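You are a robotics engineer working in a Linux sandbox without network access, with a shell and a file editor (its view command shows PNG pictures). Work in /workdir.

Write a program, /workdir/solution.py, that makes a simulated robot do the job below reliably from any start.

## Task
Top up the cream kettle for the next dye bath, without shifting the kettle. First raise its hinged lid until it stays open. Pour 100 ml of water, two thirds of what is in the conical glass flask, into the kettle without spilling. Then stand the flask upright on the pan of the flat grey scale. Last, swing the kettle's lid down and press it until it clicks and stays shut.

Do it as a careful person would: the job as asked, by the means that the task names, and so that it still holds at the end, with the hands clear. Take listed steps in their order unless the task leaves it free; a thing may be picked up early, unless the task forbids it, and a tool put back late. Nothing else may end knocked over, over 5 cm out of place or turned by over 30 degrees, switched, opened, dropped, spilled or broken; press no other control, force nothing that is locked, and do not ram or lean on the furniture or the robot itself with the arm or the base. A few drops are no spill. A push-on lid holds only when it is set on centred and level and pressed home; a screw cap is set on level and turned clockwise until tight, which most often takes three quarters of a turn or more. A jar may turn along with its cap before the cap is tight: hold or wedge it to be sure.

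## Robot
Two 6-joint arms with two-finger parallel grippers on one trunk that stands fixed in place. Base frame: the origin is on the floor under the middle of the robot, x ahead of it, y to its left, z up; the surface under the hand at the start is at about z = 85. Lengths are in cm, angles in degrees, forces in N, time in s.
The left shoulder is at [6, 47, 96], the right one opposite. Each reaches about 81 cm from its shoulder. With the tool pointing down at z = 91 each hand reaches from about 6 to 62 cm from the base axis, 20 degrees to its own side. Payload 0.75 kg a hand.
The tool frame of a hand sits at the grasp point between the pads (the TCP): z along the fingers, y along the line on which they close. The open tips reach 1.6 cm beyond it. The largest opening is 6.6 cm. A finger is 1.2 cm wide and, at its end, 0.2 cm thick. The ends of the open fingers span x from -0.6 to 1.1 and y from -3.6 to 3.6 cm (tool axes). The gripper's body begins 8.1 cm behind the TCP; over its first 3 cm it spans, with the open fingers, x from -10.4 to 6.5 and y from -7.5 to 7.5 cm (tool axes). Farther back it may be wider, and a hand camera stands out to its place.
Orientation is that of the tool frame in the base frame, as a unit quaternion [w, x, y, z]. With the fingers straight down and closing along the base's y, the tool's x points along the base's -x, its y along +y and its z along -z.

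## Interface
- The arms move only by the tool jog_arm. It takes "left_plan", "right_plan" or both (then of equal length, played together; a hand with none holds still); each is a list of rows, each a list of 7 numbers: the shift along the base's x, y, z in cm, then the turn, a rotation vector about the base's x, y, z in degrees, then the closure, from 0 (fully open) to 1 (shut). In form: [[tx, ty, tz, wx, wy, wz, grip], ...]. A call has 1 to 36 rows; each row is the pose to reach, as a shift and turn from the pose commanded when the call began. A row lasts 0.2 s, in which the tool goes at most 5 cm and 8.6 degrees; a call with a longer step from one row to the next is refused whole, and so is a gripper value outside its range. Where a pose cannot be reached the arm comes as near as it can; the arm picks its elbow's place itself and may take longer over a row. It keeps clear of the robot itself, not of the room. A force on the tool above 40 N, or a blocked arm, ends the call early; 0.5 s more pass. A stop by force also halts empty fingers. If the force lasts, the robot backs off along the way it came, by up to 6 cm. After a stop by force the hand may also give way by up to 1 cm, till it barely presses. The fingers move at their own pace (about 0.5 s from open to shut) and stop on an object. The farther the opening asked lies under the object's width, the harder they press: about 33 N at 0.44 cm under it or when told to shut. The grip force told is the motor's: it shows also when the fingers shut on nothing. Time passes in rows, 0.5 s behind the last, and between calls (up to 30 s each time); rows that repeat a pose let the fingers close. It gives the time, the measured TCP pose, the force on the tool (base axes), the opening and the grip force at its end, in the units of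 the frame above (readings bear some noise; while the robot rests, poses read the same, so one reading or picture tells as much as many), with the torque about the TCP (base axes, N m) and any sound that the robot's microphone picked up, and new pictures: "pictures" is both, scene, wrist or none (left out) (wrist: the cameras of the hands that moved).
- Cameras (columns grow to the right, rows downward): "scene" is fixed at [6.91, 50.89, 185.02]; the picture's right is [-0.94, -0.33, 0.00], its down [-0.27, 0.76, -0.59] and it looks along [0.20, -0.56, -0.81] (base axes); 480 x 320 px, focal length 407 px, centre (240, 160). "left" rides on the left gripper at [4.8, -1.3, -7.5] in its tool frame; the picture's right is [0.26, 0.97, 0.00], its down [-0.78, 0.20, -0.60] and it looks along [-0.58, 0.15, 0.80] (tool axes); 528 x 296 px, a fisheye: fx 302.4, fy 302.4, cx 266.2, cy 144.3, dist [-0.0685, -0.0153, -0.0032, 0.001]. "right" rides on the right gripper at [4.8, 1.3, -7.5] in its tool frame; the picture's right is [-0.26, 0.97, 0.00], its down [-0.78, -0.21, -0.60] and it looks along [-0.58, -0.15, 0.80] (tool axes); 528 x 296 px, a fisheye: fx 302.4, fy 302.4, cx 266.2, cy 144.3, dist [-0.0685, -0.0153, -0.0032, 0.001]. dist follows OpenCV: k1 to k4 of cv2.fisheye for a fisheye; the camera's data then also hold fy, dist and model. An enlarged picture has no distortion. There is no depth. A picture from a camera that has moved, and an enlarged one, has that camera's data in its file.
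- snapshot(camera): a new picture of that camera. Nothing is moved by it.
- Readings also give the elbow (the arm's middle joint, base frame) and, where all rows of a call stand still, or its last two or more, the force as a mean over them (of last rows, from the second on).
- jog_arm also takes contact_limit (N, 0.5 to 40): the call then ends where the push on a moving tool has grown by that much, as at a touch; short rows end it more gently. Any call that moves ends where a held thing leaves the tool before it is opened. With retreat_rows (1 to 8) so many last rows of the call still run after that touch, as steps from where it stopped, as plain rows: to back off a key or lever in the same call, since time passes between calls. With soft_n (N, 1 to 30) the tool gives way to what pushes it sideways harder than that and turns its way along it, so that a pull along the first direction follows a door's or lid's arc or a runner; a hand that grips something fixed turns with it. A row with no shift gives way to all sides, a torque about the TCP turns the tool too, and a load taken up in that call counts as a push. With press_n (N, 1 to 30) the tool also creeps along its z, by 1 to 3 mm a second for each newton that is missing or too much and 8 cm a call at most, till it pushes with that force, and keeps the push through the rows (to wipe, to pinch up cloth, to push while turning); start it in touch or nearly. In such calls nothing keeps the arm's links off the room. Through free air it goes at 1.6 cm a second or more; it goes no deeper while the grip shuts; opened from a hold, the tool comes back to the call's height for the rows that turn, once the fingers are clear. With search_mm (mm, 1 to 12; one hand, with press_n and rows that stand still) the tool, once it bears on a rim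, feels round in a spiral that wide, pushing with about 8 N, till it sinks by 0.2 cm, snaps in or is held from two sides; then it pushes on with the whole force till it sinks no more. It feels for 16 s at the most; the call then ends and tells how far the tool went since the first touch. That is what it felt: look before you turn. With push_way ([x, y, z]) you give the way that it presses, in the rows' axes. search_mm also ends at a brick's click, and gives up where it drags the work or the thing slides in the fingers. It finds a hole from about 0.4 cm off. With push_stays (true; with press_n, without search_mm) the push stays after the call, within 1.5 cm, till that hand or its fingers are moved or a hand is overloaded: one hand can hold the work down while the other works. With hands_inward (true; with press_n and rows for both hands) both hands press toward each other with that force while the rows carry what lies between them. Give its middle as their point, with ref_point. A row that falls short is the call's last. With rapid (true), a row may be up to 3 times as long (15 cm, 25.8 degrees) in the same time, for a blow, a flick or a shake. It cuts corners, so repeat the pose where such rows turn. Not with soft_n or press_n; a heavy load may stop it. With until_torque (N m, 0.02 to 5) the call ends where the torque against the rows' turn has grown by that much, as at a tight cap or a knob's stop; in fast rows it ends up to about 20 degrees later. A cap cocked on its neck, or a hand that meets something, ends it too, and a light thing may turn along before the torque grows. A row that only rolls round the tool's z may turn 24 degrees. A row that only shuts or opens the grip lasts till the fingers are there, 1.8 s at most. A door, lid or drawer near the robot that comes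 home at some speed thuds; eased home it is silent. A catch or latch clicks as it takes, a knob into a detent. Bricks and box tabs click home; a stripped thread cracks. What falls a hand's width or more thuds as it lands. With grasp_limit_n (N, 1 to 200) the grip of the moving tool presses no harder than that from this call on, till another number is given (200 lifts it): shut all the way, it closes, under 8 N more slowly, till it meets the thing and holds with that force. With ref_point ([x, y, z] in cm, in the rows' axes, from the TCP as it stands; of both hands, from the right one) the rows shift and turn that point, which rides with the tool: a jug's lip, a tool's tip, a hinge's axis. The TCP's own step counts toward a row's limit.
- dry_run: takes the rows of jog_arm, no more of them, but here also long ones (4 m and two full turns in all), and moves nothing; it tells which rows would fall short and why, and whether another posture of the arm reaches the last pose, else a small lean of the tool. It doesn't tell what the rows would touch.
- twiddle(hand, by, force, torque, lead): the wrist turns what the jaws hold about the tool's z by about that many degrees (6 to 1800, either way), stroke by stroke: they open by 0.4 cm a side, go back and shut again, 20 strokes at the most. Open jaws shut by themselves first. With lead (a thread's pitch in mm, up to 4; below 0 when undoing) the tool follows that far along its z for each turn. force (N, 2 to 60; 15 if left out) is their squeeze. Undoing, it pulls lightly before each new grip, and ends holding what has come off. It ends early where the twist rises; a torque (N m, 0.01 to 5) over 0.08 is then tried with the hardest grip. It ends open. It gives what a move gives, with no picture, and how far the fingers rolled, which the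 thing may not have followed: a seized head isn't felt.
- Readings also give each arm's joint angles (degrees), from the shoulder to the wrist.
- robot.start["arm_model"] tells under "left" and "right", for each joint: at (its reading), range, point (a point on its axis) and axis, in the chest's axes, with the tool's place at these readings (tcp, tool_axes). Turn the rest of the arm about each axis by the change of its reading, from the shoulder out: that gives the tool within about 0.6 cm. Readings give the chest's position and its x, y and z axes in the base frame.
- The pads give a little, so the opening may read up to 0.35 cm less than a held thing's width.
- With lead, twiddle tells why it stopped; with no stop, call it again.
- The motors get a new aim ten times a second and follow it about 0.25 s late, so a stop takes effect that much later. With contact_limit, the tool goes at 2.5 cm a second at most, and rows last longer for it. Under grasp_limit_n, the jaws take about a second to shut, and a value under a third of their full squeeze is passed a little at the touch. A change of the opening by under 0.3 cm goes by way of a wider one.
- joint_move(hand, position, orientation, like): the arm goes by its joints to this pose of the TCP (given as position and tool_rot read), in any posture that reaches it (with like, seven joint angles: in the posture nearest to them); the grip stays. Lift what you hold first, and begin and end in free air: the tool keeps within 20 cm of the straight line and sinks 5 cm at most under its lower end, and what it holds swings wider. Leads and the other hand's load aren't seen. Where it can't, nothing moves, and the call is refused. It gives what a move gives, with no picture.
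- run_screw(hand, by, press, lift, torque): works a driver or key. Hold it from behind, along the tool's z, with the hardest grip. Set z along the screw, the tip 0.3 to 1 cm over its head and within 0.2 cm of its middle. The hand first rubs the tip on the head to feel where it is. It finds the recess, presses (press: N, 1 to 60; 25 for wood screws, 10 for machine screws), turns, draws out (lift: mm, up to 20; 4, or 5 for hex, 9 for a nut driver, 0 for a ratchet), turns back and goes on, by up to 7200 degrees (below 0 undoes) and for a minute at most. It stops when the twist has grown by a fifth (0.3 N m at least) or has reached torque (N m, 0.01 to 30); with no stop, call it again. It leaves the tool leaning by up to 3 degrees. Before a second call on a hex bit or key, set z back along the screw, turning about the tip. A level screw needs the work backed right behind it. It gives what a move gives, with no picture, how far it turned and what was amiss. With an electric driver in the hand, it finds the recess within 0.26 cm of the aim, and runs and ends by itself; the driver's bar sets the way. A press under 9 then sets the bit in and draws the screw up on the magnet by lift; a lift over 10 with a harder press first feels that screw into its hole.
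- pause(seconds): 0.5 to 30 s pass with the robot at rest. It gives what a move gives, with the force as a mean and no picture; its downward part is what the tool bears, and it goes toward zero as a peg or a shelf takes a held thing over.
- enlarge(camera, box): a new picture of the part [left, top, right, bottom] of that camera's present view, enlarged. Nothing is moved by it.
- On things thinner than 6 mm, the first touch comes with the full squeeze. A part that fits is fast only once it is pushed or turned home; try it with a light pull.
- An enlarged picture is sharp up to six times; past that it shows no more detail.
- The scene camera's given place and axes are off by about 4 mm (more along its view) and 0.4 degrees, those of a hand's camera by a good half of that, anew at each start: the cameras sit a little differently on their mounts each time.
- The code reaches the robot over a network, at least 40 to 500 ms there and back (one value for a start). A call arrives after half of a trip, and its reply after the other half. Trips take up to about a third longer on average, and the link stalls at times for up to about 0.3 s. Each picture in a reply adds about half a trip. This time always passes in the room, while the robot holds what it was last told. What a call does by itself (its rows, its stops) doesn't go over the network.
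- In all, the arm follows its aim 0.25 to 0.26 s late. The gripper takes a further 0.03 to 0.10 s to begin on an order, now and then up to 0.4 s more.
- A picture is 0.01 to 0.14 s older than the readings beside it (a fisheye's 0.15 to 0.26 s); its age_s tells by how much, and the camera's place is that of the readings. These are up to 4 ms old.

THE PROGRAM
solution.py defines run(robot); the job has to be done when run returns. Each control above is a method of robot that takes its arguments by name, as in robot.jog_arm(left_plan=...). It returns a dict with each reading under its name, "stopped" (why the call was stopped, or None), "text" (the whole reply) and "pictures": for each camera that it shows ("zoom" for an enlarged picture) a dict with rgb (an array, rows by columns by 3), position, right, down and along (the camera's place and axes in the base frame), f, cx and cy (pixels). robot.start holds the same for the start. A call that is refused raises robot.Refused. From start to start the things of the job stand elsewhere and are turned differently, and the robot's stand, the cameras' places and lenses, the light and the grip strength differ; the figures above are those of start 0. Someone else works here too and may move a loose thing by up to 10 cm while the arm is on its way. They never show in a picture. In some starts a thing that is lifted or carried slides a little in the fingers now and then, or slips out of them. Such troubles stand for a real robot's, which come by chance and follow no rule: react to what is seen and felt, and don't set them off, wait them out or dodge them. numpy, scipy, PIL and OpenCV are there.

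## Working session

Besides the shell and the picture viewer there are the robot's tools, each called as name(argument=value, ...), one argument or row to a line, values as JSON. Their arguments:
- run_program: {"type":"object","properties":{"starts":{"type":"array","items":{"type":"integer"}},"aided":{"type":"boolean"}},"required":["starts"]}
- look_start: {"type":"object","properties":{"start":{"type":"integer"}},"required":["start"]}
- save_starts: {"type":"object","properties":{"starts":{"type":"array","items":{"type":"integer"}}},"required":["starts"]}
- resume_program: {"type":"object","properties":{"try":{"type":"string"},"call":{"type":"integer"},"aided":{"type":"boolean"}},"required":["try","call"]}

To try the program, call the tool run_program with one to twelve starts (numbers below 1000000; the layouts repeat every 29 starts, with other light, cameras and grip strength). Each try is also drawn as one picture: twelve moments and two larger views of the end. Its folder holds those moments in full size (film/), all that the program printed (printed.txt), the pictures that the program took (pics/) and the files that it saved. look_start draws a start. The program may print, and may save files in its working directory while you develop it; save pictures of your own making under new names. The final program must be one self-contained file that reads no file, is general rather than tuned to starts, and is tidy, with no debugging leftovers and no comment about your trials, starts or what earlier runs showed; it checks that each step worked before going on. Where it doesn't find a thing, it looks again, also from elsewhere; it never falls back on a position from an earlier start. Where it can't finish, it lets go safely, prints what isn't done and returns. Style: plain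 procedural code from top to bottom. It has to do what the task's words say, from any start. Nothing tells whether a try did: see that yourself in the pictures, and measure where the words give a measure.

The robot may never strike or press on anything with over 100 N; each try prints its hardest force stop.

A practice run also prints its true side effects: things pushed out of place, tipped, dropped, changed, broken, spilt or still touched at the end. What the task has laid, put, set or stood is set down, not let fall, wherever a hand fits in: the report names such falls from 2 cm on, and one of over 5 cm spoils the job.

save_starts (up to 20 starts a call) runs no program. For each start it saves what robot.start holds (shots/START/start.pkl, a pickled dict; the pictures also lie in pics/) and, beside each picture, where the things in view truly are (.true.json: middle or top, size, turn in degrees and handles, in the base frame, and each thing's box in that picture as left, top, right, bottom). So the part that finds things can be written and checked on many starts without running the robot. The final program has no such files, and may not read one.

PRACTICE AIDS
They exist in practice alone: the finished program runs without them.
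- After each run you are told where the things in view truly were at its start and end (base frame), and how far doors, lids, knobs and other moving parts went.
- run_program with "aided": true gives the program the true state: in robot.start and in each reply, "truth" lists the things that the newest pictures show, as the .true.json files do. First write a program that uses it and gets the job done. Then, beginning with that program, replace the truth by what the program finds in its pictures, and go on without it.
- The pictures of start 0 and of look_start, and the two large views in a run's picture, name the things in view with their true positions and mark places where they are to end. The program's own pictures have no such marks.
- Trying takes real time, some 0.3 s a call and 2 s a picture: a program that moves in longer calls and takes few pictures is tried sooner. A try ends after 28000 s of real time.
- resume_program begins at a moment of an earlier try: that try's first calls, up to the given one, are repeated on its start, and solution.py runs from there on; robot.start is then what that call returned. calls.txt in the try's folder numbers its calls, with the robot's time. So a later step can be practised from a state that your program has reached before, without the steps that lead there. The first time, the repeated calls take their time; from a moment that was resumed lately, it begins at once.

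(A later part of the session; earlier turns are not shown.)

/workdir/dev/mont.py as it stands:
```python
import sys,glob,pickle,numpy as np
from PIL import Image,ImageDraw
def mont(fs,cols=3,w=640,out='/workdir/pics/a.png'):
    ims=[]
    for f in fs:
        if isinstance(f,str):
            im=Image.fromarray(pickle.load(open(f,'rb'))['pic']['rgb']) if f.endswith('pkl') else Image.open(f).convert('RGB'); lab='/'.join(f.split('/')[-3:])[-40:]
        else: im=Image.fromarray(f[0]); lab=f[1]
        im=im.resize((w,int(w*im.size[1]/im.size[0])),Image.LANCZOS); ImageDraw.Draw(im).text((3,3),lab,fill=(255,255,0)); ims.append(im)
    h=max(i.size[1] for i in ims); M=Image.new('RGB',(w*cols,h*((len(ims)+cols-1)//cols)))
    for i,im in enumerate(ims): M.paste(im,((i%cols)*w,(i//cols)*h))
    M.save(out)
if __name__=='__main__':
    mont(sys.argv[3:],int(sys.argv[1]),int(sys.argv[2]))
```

run_program(
  starts=[150,151,152,153,154,155,156,157,158,159,160,161],
)

```text
start 150: the program ran to its end; ended at 253 s after 158 calls; force stops 0; side effects: none; picture: runs/047_start150/film.png
truly, at the start (base frame, cm): kettle lid middle [30.5, 10.0, 104.9], turned to -0.0 degrees (shut 0.0, open 82.0); conical flask middle [30.2, -36.6, 92.2], turned 86.0 degrees; kettle middle [33.3, 10.4, 94.8], turned 10.0 degrees; yarn scale pan top [45.8, -15.0, 86.8], turned -90.0 degrees; wad of wool waste middle [29.5, -50.5, 85.7], turned 10.0 degrees; wad of wool waste middle [35.0, -53.5, 85.7], turned -40.0 degrees; wad of wool waste middle [41.0, -51.5, 85.7], turned -90.0 degrees; empty paper tube middle [50.0, -64.0, 86.4], turned 90.0 degrees; yarn scale tare button middle [35.4, -20.5, 86.9], slid to -0.0 (shut 0.0, open 0.2); lint roller middle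 [60.2, -34.9, 87.6], turned 0.0 degrees; rust yarn cop middle [53.5, 72.5, 87.6], turned 83.0 degrees; threaded madder yarn cop middle [70.0, -59.0, 101.8], turned -90.0 degrees
truly, at the end (base frame, cm): kettle lid middle [30.6, 10.0, 104.9], turned to -0.0 degrees (shut 0.0, open 82.0); conical flask middle [45.9, -14.9, 94.0], turned 78.0 degrees; kettle middle [33.3, 10.5, 94.8], turned 10.0 degrees; yarn scale pan top [45.8, -15.0, 86.8], turned -90.0 degrees; wad of wool waste middle [29.5, -50.5, 85.7], turned 10.0 degrees; wad of wool waste middle [35.0, -53.5, 85.7], turned -40.0 degrees; wad of wool waste middle [41.0, -51.5, 85.7], turned -90.0 degrees; threaded madder yarn cop middle [70.0, -59.0, 101.8], turned -90.0 degrees; lint roller middle [60.2, -34.9, 87.6], turned 0.0 degrees; empty paper tube middle [50.0, -64.0, 86.4], turned 90.0 degrees
truly, parts that move: kettle lid turns from 0 (shut) to 82 (open) degrees: -0 at the start, -0 to 81.8 on the way, -0 at the end; yarn scale tare button slides from 0 (shut) to 2 (open) mm: -0 at the start, -0 to -0 on the way, -0 at the end; kettle switch turns from 0 (shut) to 14 (open) degrees: -0 at the start, -0 to -0 on the way, 0 at the end; lint roller drum turns from 0 (shut) to 360 (open) degrees: -0 at the start, -0 to -0 on the way, -0 at the end; stapler arm turns from 0 (shut) to 9 (open) degrees: -0 at the start, -0 to -0 on the way, -0 at the end; left bench drawer slides from 0 (shut) to 330 (open) mm: 0 at the start, 0 to 0 on the way, 0 at the end
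Done: about 100 ml poured, the flask on the scale, the lid shut.

start 151: the program ran to its end; ended at 232 s after 165 calls; force stops 0; side effects: none; picture: runs/047_start151/film.png
truly, at the start (base frame, cm): kettle lid middle [32.3, 5.7, 104.9], turned to -0.0 degrees (shut 0.0, open 82.0); conical flask middle [25.8, -25.2, 92.2], turned 74.0 degrees; kettle middle [35.1, 6.0, 94.8], turned 8.0 degrees; yarn scale pan top [45.8, -15.0, 86.8], turned -90.0 degrees; wad of wool waste middle [29.5, -50.5, 85.7], turned 10.0 degrees; wad of wool waste middle [35.0, -53.5, 85.7], turned -40.0 degrees; wad of wool waste middle [41.0, -51.5, 85.7], turned -90.0 degrees; empty paper tube middle [50.0, -64.0, 86.4], turned 90.0 degrees; yarn scale tare button middle [35.4, -20.5, 86.9], slid to -0.0 (shut 0.0, open 0.2); lint roller middle [60.2, -34.9, 87.6], turned 0.0 degrees; threaded madder yarn cop middle [70.0, -59.0, 101.8], turned -90.0 degrees; rust yarn cop middle [53.5, 72.5, 87.6], turned 83.0 degrees
truly, at the end (base frame, cm): kettle lid middle [32.3, 5.7, 104.9], turned to -0.0 degrees (shut 0.0, open 82.0); conical flask middle [46.1, -14.8, 94.0], turned 50.0 degrees; kettle middle [35.0, 6.0, 94.8], turned 7.0 degrees; yarn scale pan top [45.8, -15.0, 86.8], turned -90.0 degrees; wad of wool waste middle [29.5, -50.5, 85.7], turned 10.0 degrees; wad of wool waste middle [35.0, -53.5, 85.7], turned -40.0 degrees; wad of wool waste middle [41.0, -51.5, 85.7], turned -90.0 degrees; threaded madder yarn cop middle [70.0, -59.0, 101.8], turned -90.0 degrees; empty paper tube middle [50.0, -64.0, 86.4], turned 90.0 degrees; lint roller middle [60.2, -34.9, 87.6], turned 0.0 degrees
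truly, parts that move: kettle lid turns from 0 (shut) to 82 (open) degrees: -0 at the start, -0 to 82 on the way, -0 at the end; yarn scale tare button slides from 0 (shut) to 2 (open) mm: -0 at the start, -0 to -0 on the way, -0 at the end; kettle switch turns from 0 (shut) to 14 (open) degrees: -0 at the start, -0 to -0 on the way, 0 at the end; lint roller drum turns from 0 (shut) to 360 (open) degrees: -0 at the start, -0 to -0 on the way, -0 at the end
Done: about 101 ml poured, the flask on the scale, the lid shut.

start 152: the program ran to its end; ended at 253 s after 158 calls; force stops 0; side effects: none; picture: runs/047_start152/film.png
truly, at the start (base frame, cm): kettle lid middle [39.4, 10.2, 104.9], turned to -0.0 degrees (shut 0.0, open 82.0); conical flask middle [37.9, -32.5, 92.2], turned 75.0 degrees; kettle middle [40.3, 12.9, 94.8], turned 72.0 degrees; yarn scale pan top [45.8, -10.0, 86.8], turned -90.0 degrees; wad of wool waste middle [29.5, -45.5, 85.7], turned 10.0 degrees; wad of wool waste middle [35.0, -48.5, 85.7], turned -40.0 degrees; wad of wool waste middle [41.0, -46.5, 85.7], turned -90.0 degrees; empty paper tube middle [50.0, -59.0, 86.4], turned 90.0 degrees; lint roller middle [60.2, -29.9, 87.6], turned 0.0 degrees; threaded madder yarn cop middle [70.0, -54.0, 101.8], turned -90.0 degrees; yarn scale tare button middle [35.4, -15.5, 86.9], slid to -0.0 (shut 0.0, open 0.2)
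truly, at the end (base frame, cm): kettle lid middle [39.6, 10.5, 104.9], turned to -0.0 degrees (shut 0.0, open 82.0); conical flask middle [45.6, -9.8, 94.0], turned 104.0 degrees; kettle middle [40.6, 13.1, 94.8], turned 70.0 degrees; yarn scale pan top [45.8, -10.0, 86.8], turned -90.0 degrees; wad of wool waste middle [35.0, -48.5, 85.7], turned -40.0 degrees; wad of wool waste middle [41.0, -46.5, 85.7], turned -90.0 degrees; wad of wool waste middle [29.5, -45.5, 85.7], turned 10.0 degrees; threaded madder yarn cop middle [70.0, -54.0, 101.8], turned -90.0 degrees; empty paper tube middle [50.0, -59.0, 86.4], turned 90.0 degrees; lint roller middle [60.2, -29.9, 87.6], turned 0.0 degrees
truly, parts that move: kettle lid turns from 0 (shut) to 82 (open) degrees: -0 at the start, -0 to 82 on the way, -0 at the end; yarn scale tare button slides from 0 (shut) to 2 (open) mm: -0 at the start, -0 to -0 on the way, -0 at the end; kettle switch turns from 0 (shut) to 14 (open) degrees: -0 at the start, -0 to -0 on the way, 0 at the end; lint roller drum turns from 0 (shut) to 360 (open) degrees: -0 at the start, -0 to -0 on the way, -0 at the end; stapler arm turns from 0 (shut) to 9 (open) degrees: -0 at the start, -0 to -0 on the way, -0 at the end
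Done: about 99 ml poured, the flask on the scale, the lid shut.

start 153: the program ran to its end; ended at 274 s after 221 calls; force stops 0; side effects: none; picture: runs/047_start153/film.png
truly, at the start (base frame, cm): kettle lid middle [38.3, 10.5, 104.9], turned to -0.0 degrees (shut 0.0, open 82.0); conical flask middle [34.6, -46.5, 92.2], turned 52.0 degrees; kettle middle [40.9, 9.3, 94.8], turned -24.0 degrees; yarn scale pan top [45.8, -20.0, 86.8], turned -90.0 degrees; wad of wool waste middle [29.5, -55.5, 85.7], turned 10.0 degrees; wad of wool waste middle [35.0, -58.5, 85.7], turned -40.0 degrees; wad of wool waste middle [41.0, -56.5, 85.7], turned -90.0 degrees; yarn scale tare button middle [35.4, -25.5, 86.9], slid to -0.0 (shut 0.0, open 0.2); lint roller middle [60.2, -39.9, 87.6], turned 0.0 degrees; empty paper tube middle [50.0, -69.0, 86.4], turned 90.0 degrees; rust yarn cop middle [53.5, 67.5, 87.6], turned 83.0 degrees; yarn scale middle [44.0, -20.0, 85.9], turned -90.0 degrees
truly, at the end (base frame, cm): kettle lid middle [38.4, 10.5, 104.9], turned to -0.0 degrees (shut 0.0, open 82.0); conical flask middle [46.7, -20.3, 94.0], turned 69.0 degrees; kettle middle [41.0, 9.3, 94.8], turned -24.0 degrees; yarn scale pan top [45.8, -20.0, 86.8], turned -90.0 degrees; wad of wool waste middle [29.5, -55.5, 85.7], turned 10.0 degrees; wad of wool waste middle [41.0, -56.5, 85.7], turned -90.0 degrees; wad of wool waste middle [35.0, -58.5, 85.7], turned -40.0 degrees; rust yarn cop middle [53.5, 67.5, 87.6], turned 83.0 degrees; lint roller middle [60.2, -39.9, 87.6], turned 0.0 degrees; yarn scale tare button middle [35.4, -25.5, 86.9], slid to -0.0 (shut 0.0, open 0.2); threaded madder yarn cop middle [70.0, -64.0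, 101.8], turned -90.0 degrees
truly, parts that move: kettle lid turns from 0 (shut) to 82 (open) degrees: -0 at the start, -0 to 82 on the way, -0 at the end; yarn scale tare button slides from 0 (shut) to 2 (open) mm: -0 at the start, -0 to -0 on the way, -0 at the end; kettle switch turns from 0 (shut) to 14 (open) degrees: -0 at the start, -0 to -0 on the way, 0 at the end; lint roller drum turns from 0 (shut) to 360 (open) degrees: -0 at the start, -0 to -0 on the way, -0 at the end; stapler arm turns from 0 (shut) to 9 (open) degrees: -0 at the start, -0 to -0 on the way, -0 at the end
The water in the flask cannot be seen: the amount goes by the tilt alone.
Done: about 96 ml poured, the flask on the scale, the lid shut.

start 154: the program ran to its end; ended at 260 s after 179 calls; force stops 0; side effects: none; picture: runs/047_start154/film.png
truly, at the start (base frame, cm): kettle lid middle [44.6, 10.2, 104.9], turned to -0.0 degrees (shut 0.0, open 82.0); conical flask middle [35.7, -34.7, 92.2], turned 112.0 degrees; kettle middle [47.4, 10.4, 94.8], turned 6.0 degrees; yarn scale pan top [50.8, -15.0, 86.8], turned -90.0 degrees; wad of wool waste middle [34.5, -50.5, 85.7], turned 10.0 degrees; wad of wool waste middle [40.0, -53.5, 85.7], turned -40.0 degrees; wad of wool waste middle [46.0, -51.5, 85.7], turned -90.0 degrees; yarn scale tare button middle [40.4, -20.5, 86.9], slid to -0.0 (shut 0.0, open 0.2); empty paper tube middle [55.0, -64.0, 86.4], turned 90.0 degrees; lint roller middle [65.2, -34.9, 87.6], turned 0.0 degrees
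truly, at the end (base frame, cm): kettle lid middle [44.8, 10.2, 104.9], turned to -0.0 degrees (shut 0.0, open 82.0); conical flask middle [50.9, -15.0, 94.0], turned 116.0 degrees; kettle middle [47.6, 10.4, 94.8], turned 5.0 degrees; yarn scale pan top [50.8, -15.0, 86.8], turned -90.0 degrees; wad of wool waste middle [34.5, -50.5, 85.7], turned 10.0 degrees; wad of wool waste middle [40.0, -53.5, 85.7], turned -40.0 degrees; wad of wool waste middle [46.0, -51.5, 85.7], turned -90.0 degrees
truly, parts that move: kettle lid turns from 0 (shut) to 82 (open) degrees: -0 at the start, -0 to 82 on the way, -0 at the end; yarn scale tare button slides from 0 (shut) to 2 (open) mm: -0 at the start, -0 to -0 on the way, -0 at the end; kettle switch turns from 0 (shut) to 14 (open) degrees: -0 at the start, -0 to -0 on the way, 0 at the end; lint roller drum turns from 0 (shut) to 360 (open) degrees: -0 at the start, -0 to -0 on the way, -0 at the end; left bench drawer slides from 0 (shut) to 330 (open) mm: 0 at the start, 0 to 0 on the way, 0 at the end; stapler arm turns from 0 (shut) to 9 (open) degrees: -0 at the start, -0 to -0 on the way, -0 at the end
Done: about 100 ml poured, the flask on the scale, the lid shut.

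start 155: the program ran to its end; ended at 207 s after 183 calls; force stops 0; side effects: none; picture: runs/047_start155/film.png
truly, at the start (base frame, cm): kettle lid middle [32.3, 17.1, 104.9], turned to -0.0 degrees (shut 0.0, open 82.0); conical flask middle [38.8, -24.6, 92.2], turned -95.0 degrees; kettle middle [34.6, 18.6, 94.8], turned 33.0 degrees; yarn scale pan top [45.8, -10.0, 86.8], turned -90.0 degrees; wad of wool waste middle [29.5, -45.5, 85.7], turned 10.0 degrees; wad of wool waste middle [35.0, -48.5, 85.7], turned -40.0 degrees; wad of wool waste middle [41.0, -46.5, 85.7], turned -90.0 degrees; empty paper tube middle [50.0, -59.0, 86.4], turned 90.0 degrees; lint roller middle [60.2, -29.9, 87.6], turned 0.0 degrees; threaded madder yarn cop middle [70.0, -54.0, 101.8], turned -90.0 degrees; yarn scale tare button middle [35.4, -15.5, 86.9], slid to -0.0 (shut 0.0, open 0.2)
truly, at the end (base frame, cm): kettle lid middle [32.3, 17.3, 104.9], turned to -0.0 degrees (shut 0.0, open 82.0); conical flask middle [45.8, -9.8, 94.0], turned -78.0 degrees; kettle middle [34.6, 18.8, 94.8], turned 34.0 degrees; yarn scale pan top [45.8, -10.0, 86.8], turned -90.0 degrees; wad of wool waste middle [35.0, -48.5, 85.7], turned -40.0 degrees; wad of wool waste middle [41.0, -46.5, 85.7], turned -90.0 degrees; wad of wool waste middle [29.5, -45.5, 85.7], turned 10.0 degrees; threaded madder yarn cop middle [70.0, -54.0, 101.8], turned -90.0 degrees; empty paper tube middle [50.0, -59.0, 86.4], turned 90.0 degrees; lint roller middle [60.2, -29.9, 87.6], turned 0.0 degrees
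truly, parts that move: kettle lid turns from 0 (shut) to 82 (open) degrees: -0 at the start, -0 to 82 on the way, -0 at the end; yarn scale tare button slides from 0 (shut) to 2 (open) mm: -0 at the start, -0 to -0 on the way, -0 at the end; kettle switch turns from 0 (shut) to 14 (open) degrees: -0 at the start, -0 to -0 on the way, 0 at the end; lint roller drum turns from 0 (shut) to 360 (open) degrees: -0 at the start, -0 to -0 on the way, -0 at the end; stapler arm turns from 0 (shut) to 9 (open) degrees: -0 at the start, -0 to -0 on the way, -0 at the end; reel crank turns from 0 (shut) to 360 (open) degrees: 0 at the start, 0 to 0 on the way, 0 at the end
Done: about 98 ml poured, the flask on the scale, the lid shut.

start 156: the program ran to its end; ended at 205 s after 166 calls; force stops 0; side effects: none; picture: runs/047_start156/film.png
truly, at the start (base frame, cm): kettle lid middle [28.8, 4.8, 104.9], turned to -0.0 degrees (shut 0.0, open 82.0); conical flask middle [26.5, -41.4, 92.2], turned 59.0 degrees; kettle middle [31.6, 5.1, 94.8], turned 7.0 degrees; yarn scale pan top [45.8, -15.0, 86.8], turned -90.0 degrees; wad of wool waste middle [29.5, -50.5, 85.7], turned 10.0 degrees; wad of wool waste middle [35.0, -53.5, 85.7], turned -40.0 degrees; wad of wool waste middle [41.0, -51.5, 85.7], turned -90.0 degrees; empty paper tube middle [50.0, -64.0, 86.4], turned 90.0 degrees; yarn scale tare button middle [35.4, -20.5, 86.9], slid to -0.0 (shut 0.0, open 0.2); lint roller middle [60.2, -34.9, 87.6], turned 0.0 degrees; threaded madder yarn cop middle [70.0, -59.0, 101.8], turned -90.0 degrees; rust yarn cop middle [53.5, 72.5, 87.6], turned 83.0 degrees
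truly, at the end (base frame, cm): kettle lid middle [28.9, 4.9, 104.9], turned to -0.0 degrees (shut 0.0, open 82.0); conical flask middle [45.9, -14.9, 94.0], turned 28.0 degrees; kettle middle [31.6, 5.2, 94.8], turned 7.0 degrees; yarn scale pan top [45.8, -15.0, 86.8], turned -90.0 degrees; wad of wool waste middle [29.5, -50.5, 85.7], turned 10.0 degrees; wad of wool waste middle [35.0, -53.5, 85.7], turned -40.0 degrees; wad of wool waste middle [41.0, -51.5, 85.7], turned -90.0 degrees; threaded madder yarn cop middle [70.0, -59.0, 101.8], turned -90.0 degrees; lint roller middle [60.2, -34.9, 87.6], turned 0.0 degrees; empty paper tube middle [50.0, -64.0, 86.4], turned 90.0 degrees
truly, parts that move: kettle lid turns from 0 (shut) to 82 (open) degrees: -0 at the start, -0 to 82 on the way, -0 at the end; yarn scale tare button slides from 0 (shut) to 2 (open) mm: -0 at the start, -0 to -0 on the way, -0 at the end; kettle switch turns from 0 (shut) to 14 (open) degrees: -0 at the start, -0 to -0 on the way, 0 at the end; lint roller drum turns from 0 (shut) to 360 (open) degrees: -0 at the start, -0 to -0 on the way, -0 at the end; left bench drawer slides from 0 (shut) to 330 (open) mm: 0 at the start, 0 to 0 on the way, 0 at the end; stapler arm turns from 0 (shut) to 9 (open) degrees: -0 at the start, -0 to -0 on the way, -0 at the end
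Done: about 96 ml poured, the flask on the scale, the lid shut.

start 157: the program ran to its end; ended at 228 s after 177 calls; force stops 0; side effects: none; picture: runs/047_start157/film.png
truly, at the start (base frame, cm): kettle lid middle [31.9, 16.5, 104.9], turned to -0.0 degrees (shut 0.0, open 82.0); conical flask middle [34.0, -38.5, 92.2], turned 151.0 degrees; kettle middle [32.7, 13.8, 94.8], turned -74.0 degrees; yarn scale pan top [45.8, -15.0, 86.8], turned -90.0 degrees; wad of wool waste middle [29.5, -50.5, 85.7], turned 10.0 degrees; wad of wool waste middle [35.0, -53.5, 85.7], turned -40.0 degrees; wad of wool waste middle [41.0, -51.5, 85.7], turned -90.0 degrees; empty paper tube middle [50.0, -64.0, 86.4], turned 90.0 degrees; yarn scale tare button middle [35.4, -20.5, 86.9], slid to -0.0 (shut 0.0, open 0.2); lint roller middle [60.2, -34.9, 87.6], turned 0.0 degrees; threaded madder yarn cop middle [70.0, -59.0, 101.8], turned -90.0 degrees; rust yarn cop middle [53.5, 72.5, 87.6], turned 83.0 degrees
truly, at the end (base frame, cm): kettle lid middle [31.9, 16.5, 104.9], turned to -0.0 degrees (shut 0.0, open 82.0); conical flask middle [45.7, -14.6, 94.0], turned 178.0 degrees; kettle middle [32.7, 13.8, 94.8], turned -74.0 degrees; yarn scale pan top [45.8, -15.0, 86.8], turned -90.0 degrees; wad of wool waste middle [41.0, -51.5, 85.7], turned -90.0 degrees; wad of wool waste middle [35.0, -53.5, 85.7], turned -40.0 degrees; wad of wool waste middle [29.5, -50.5, 85.7], turned 10.0 degrees; lint roller middle [60.2, -34.9, 87.6], turned 0.0 degrees; threaded madder yarn cop middle [70.0, -59.0, 101.8], turned -90.0 degrees; empty paper tube middle [50.0, -64.0, 86.4], turned 90.0 degrees
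truly, parts that move: kettle lid turns from 0 (shut) to 82 (open) degrees: -0 at the start, -0 to 82 on the way, -0 at the end; yarn scale tare button slides from 0 (shut) to 2 (open) mm: -0 at the start, -0 to -0 on the way, -0 at the end; kettle switch turns from 0 (shut) to 14 (open) degrees: -0 at the start, -0 to -0 on the way, 0 at the end; lint roller drum turns from 0 (shut) to 360 (open) degrees: -0 at the start, -0 to -0 on the way, -0 at the end; stapler arm turns from 0 (shut) to 9 (open) degrees: -0 at the start, -0 to -0 on the way, -0 at the end
Done: about 102 ml poured, the flask on the scale, the lid shut.

start 158: the program ran to its end; ended at 306 s after 227 calls; force stops 0; side effects: none; picture: runs/047_start158/film.png
truly, at the start (base frame, cm): kettle lid middle [37.5, 16.1, 104.9], turned to -0.0 degrees (shut 0.0, open 82.0); conical flask middle [33.1, -39.3, 92.2], turned -171.0 degrees; kettle middle [35.4, 14.2, 94.8], turned -136.0 degrees; yarn scale pan top [45.8, -15.0, 86.8], turned -90.0 degrees; wad of wool waste middle [29.5, -50.5, 85.7], turned 10.0 degrees; wad of wool waste middle [35.0, -53.5, 85.7], turned -40.0 degrees; wad of wool waste middle [41.0, -51.5, 85.7], turned -90.0 degrees; empty paper tube middle [50.0, -64.0, 86.4], turned 90.0 degrees; yarn scale tare button middle [35.4, -20.5, 86.9], slid to -0.0 (shut 0.0, open 0.2); lint roller middle [60.2, -34.9, 87.6], turned 0.0 degrees; kettle switch middle [27.0, 19.5, 87.2], turned to -0.0 degrees (shut 0.0, open 14.0); rust yarn cop middle [53.5, 72.5, 87.6], turned 83.0 degrees; threaded madder yarn cop middle [70.0, -59.0, 101.8], turned -90.0 degrees
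truly, at the end (base frame, cm): kettle lid middle [37.4, 16.2, 104.9], turned to -0.0 degrees (shut 0.0, open 82.0); conical flask middle [46.1, -14.9, 94.0], turned -115.0 degrees; kettle middle [35.3, 14.3, 94.8], turned -136.0 degrees; yarn scale pan top [45.8, -15.0, 86.8], turned -90.0 degrees; wad of wool waste middle [41.0, -51.5, 85.7], turned -90.0 degrees; wad of wool waste middle [35.0, -53.5, 85.7], turned -40.0 degrees; wad of wool waste middle [29.5, -50.5, 85.7], turned 10.0 degrees; threaded madder yarn cop middle [70.0, -59.0, 101.8], turned -90.0 degrees; lint roller middle [60.2, -34.9, 87.6], turned 0.0 degrees; empty paper tube middle [50.0, -64.0, 86.4], turned 90.0 degrees
truly, parts that move: kettle lid turns from 0 (shut) to 82 (open) degrees: -0 at the start, -0 to 82 on the way, -0 at the end; yarn scale tare button slides from 0 (shut) to 2 (open) mm: -0 at the start, -0 to -0 on the way, -0 at the end; kettle switch turns from 0 (shut) to 14 (open) degrees: -0 at the start, -0 to -0 on the way, 0 at the end; lint roller drum turns from 0 (shut) to 360 (open) degrees: -0 at the start, -0 to -0 on the way, -0 at the end; stapler arm turns from 0 (shut) to 9 (open) degrees: -0 at the start, -0 to -0 on the way, -0 at the end
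Done: about 96 ml poured, the flask on the scale, the lid shut.

start 159: the program ran to its end; ended at 228 s after 163 calls; force stops 0; side effects: none; picture: runs/047_start159/film.png
truly, at the start (base frame, cm): kettle lid middle [44.1, 16.3, 104.9], turned to -0.0 degrees (shut 0.0, open 82.0); conical flask middle [40.1, -41.1, 92.2], turned -109.0 degrees; kettle middle [43.1, 18.9, 94.8], turned 112.0 degrees; yarn scale pan top [45.8, -15.0, 86.8], turned -90.0 degrees; wad of wool waste middle [29.5, -50.5, 85.7], turned 10.0 degrees; wad of wool waste middle [35.0, -53.5, 85.7], turned -40.0 degrees; wad of wool waste middle [41.0, -51.5, 85.7], turned -90.0 degrees; empty paper tube middle [50.0, -64.0, 86.4], turned 90.0 degrees; yarn scale tare button middle [35.4, -20.5, 86.9], slid to -0.0 (shut 0.0, open 0.2); lint roller middle [60.2, -34.9, 87.6], turned 0.0 degrees; threaded madder yarn cop middle [70.0, -59.0, 101.8], turned -90.0 degrees; rust yarn cop middle [53.5, 72.5, 87.6], turned 83.0 degrees
truly, at the end (base frame, cm): kettle lid middle [44.1, 16.2, 104.9], turned to -0.0 degrees (shut 0.0, open 82.0); conical flask middle [45.7, -15.2, 94.0], turned -60.0 degrees; kettle middle [43.1, 18.8, 94.8], turned 112.0 degrees; yarn scale pan top [45.8, -15.0, 86.8], turned -90.0 degrees; wad of wool waste middle [35.0, -53.5, 85.7], turned -40.0 degrees; wad of wool waste middle [41.0, -51.5, 85.7], turned -90.0 degrees; wad of wool waste middle [29.5, -50.5, 85.7], turned 10.0 degrees; threaded madder yarn cop middle [70.0, -59.0, 101.8], turned -90.0 degrees; lint roller middle [60.2, -34.9, 87.6], turned 0.0 degrees; empty paper tube middle [50.0, -64.0, 86.4], turned 90.0 degrees
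truly, parts that move: kettle lid turns from 0 (shut) to 82 (open) degrees: -0 at the start, -0 to 82 on the way, -0 at the end; yarn scale tare button slides from 0 (shut) to 2 (open) mm: -0 at the start, -0 to -0 on the way, -0 at the end; kettle switch turns from 0 (shut) to 14 (open) degrees: -0 at the start, -0 to -0 on the way, 0 at the end; lint roller drum turns from 0 (shut) to 360 (open) degrees: -0 at the start, -0 to -0 on the way, -0 at the end; left bench drawer slides from 0 (shut) to 330 (open) mm: 0 at the start, 0 to 0 on the way, 0 at the end; stapler arm turns from 0 (shut) to 9 (open) degrees: -0 at the start, -0 to -0 on the way, -0 at the end; reel crank turns from 0 (shut) to 360 (open) degrees: 0 at the start, 0 to 0 on the way, 0 at the end
Done: about 99 ml poured, the flask on the scale, the lid shut.

start 160: the program ran to its end; ended at 200 s after 165 calls; force stops 0; side effects: none; picture: runs/047_start160/film.png
truly, at the start (base frame, cm): kettle lid middle [42.4, 11.0, 104.9], turned to -0.0 degrees (shut 0.0, open 82.0); conical flask middle [38.0, -37.8, 92.2], turned 177.0 degrees; kettle middle [40.9, 13.3, 94.8], turned 123.0 degrees; yarn scale pan top [50.8, -15.0, 86.8], turned -90.0 degrees; wad of wool waste middle [34.5, -50.5, 85.7], turned 10.0 degrees; wad of wool waste middle [40.0, -53.5, 85.7], turned -40.0 degrees; wad of wool waste middle [46.0, -51.5, 85.7], turned -90.0 degrees; yarn scale tare button middle [40.4, -20.5, 86.9], slid to -0.0 (shut 0.0, open 0.2); empty paper tube middle [55.0, -64.0, 86.4], turned 90.0 degrees; kettle switch middle [47.6, 20.6, 87.2], turned to -0.0 degrees (shut 0.0, open 14.0); lint roller middle [65.2, -34.9, 87.6], turned 0.0 degrees
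truly, at the end (base frame, cm): kettle lid middle [42.3, 10.9, 104.9], turned to -0.0 degrees (shut 0.0, open 82.0); conical flask middle [51.1, -15.1, 94.0], turned -155.0 degrees; kettle middle [40.8, 13.3, 94.8], turned 123.0 degrees; yarn scale pan top [50.8, -15.0, 86.8], turned -90.0 degrees; wad of wool waste middle [34.5, -50.5, 85.7], turned 10.0 degrees; wad of wool waste middle [40.0, -53.5, 85.7], turned -40.0 degrees; wad of wool waste middle [46.0, -51.5, 85.7], turned -90.0 degrees
truly, parts that move: kettle lid turns from 0 (shut) to 82 (open) degrees: -0 at the start, -0 to 82 on the way, -0 at the end; yarn scale tare button slides from 0 (shut) to 2 (open) mm: -0 at the start, -0 to -0 on the way, -0 at the end; kettle switch turns from 0 (shut) to 14 (open) degrees: -0 at the start, -0 to -0 on the way, 0 at the end; lint roller drum turns from 0 (shut) to 360 (open) degrees: -0 at the start, -0 to -0 on the way, -0 at the end; stapler arm turns from 0 (shut) to 9 (open) degrees: -0 at the start, -0 to -0 on the way, -0 at the end
Done: about 102 ml poured, the flask on the scale, the lid shut.

start 161: the program ran to its end; ended at 256 s after 181 calls; force stops 0; side effects: none; picture: runs/047_start161/film.png
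truly, at the start (base frame, cm): kettle lid middle [36.5, 12.1, 104.9], turned to -0.0 degrees (shut 0.0, open 82.0); conical flask middle [36.5, -35.3, 92.2], turned -171.0 degrees; kettle middle [37.6, 9.5, 94.8], turned -65.0 degrees; yarn scale pan top [45.8, -15.0, 86.8], turned -90.0 degrees; wad of wool waste middle [29.5, -50.5, 85.7], turned 10.0 degrees; wad of wool waste middle [35.0, -53.5, 85.7], turned -40.0 degrees; wad of wool waste middle [41.0, -51.5, 85.7], turned -90.0 degrees; empty paper tube middle [50.0, -64.0, 86.4], turned 90.0 degrees; yarn scale tare button middle [35.4, -20.5, 86.9], slid to -0.0 (shut 0.0, open 0.2); lint roller middle [60.2, -34.9, 87.6], turned 0.0 degrees; threaded madder yarn cop middle [70.0, -59.0, 101.8], turned -90.0 degrees; rust yarn cop middle [53.5, 72.5, 87.6], turned 83.0 degrees
truly, at the end (base frame, cm): kettle lid middle [36.5, 12.1, 104.9], turned to -0.0 degrees (shut 0.0, open 82.0); conical flask middle [45.8, -14.9, 94.0], turned -137.0 degrees; kettle middle [37.6, 9.5, 94.8], turned -66.0 degrees; yarn scale pan top [45.8, -15.0, 86.8], turned -90.0 degrees; wad of wool waste middle [35.0, -53.5, 85.7], turned -40.0 degrees; wad of wool waste middle [29.5, -50.5, 85.7], turned 10.0 degrees; wad of wool waste middle [41.0, -51.5, 85.7], turned -90.0 degrees; threaded madder yarn cop middle [70.0, -59.0, 101.8], turned -90.0 degrees; lint roller middle [60.2, -34.9, 87.6], turned 0.0 degrees; empty paper tube middle [50.0, -64.0, 86.4], turned 90.0 degrees; rust yarn cop middle [53.5, 72.5, 87.6], turned 83.0 degrees
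truly, parts that move: kettle lid turns from 0 (shut) to 82 (open) degrees: -0 at the start, -0 to 82 on the way, -0 at the end; yarn scale tare button slides from 0 (shut) to 2 (open) mm: -0 at the start, -0 to -0 on the way, -0 at the end; kettle switch turns from 0 (shut) to 14 (open) degrees: -0 at the start, -0 to -0 on the way, 0 at the end; lint roller drum turns from 0 (shut) to 360 (open) degrees: -0 at the start, -0 to -0 on the way, -0 at the end; stapler arm turns from 0 (shut) to 9 (open) degrees: -0 at the start, -0 to -0 on the way, -0 at the end
Done: about 99 ml poured, the flask on the scale, the lid shut.
```

```bash
cd /workdir/dev; python3 disp.py 047; cd ..; md5sum solution.py; for s in $(seq 150 161); do echo -n "$s: clicks $(grep -ci click runs/047_start$s/calls.txt) "; done; echo; head -5 runs/047_start153/calls.txt
```

```text
0b5c2f243084e6e75de19586a041b124  solution.py
150: clicks 0 151: clicks 0 152: clicks 0 153: clicks 0 154: clicks 0 155: clicks 0 156: clicks 0 157: clicks 0 158: clicks 0 159: clicks 0 160: clicks 0 161: clicks 0 
1 0.1 s snapshot
2 0.3 s enlarge
3 0.8 s snapshot
4 1.1 s enlarge
5 1.4 s snapshot
```

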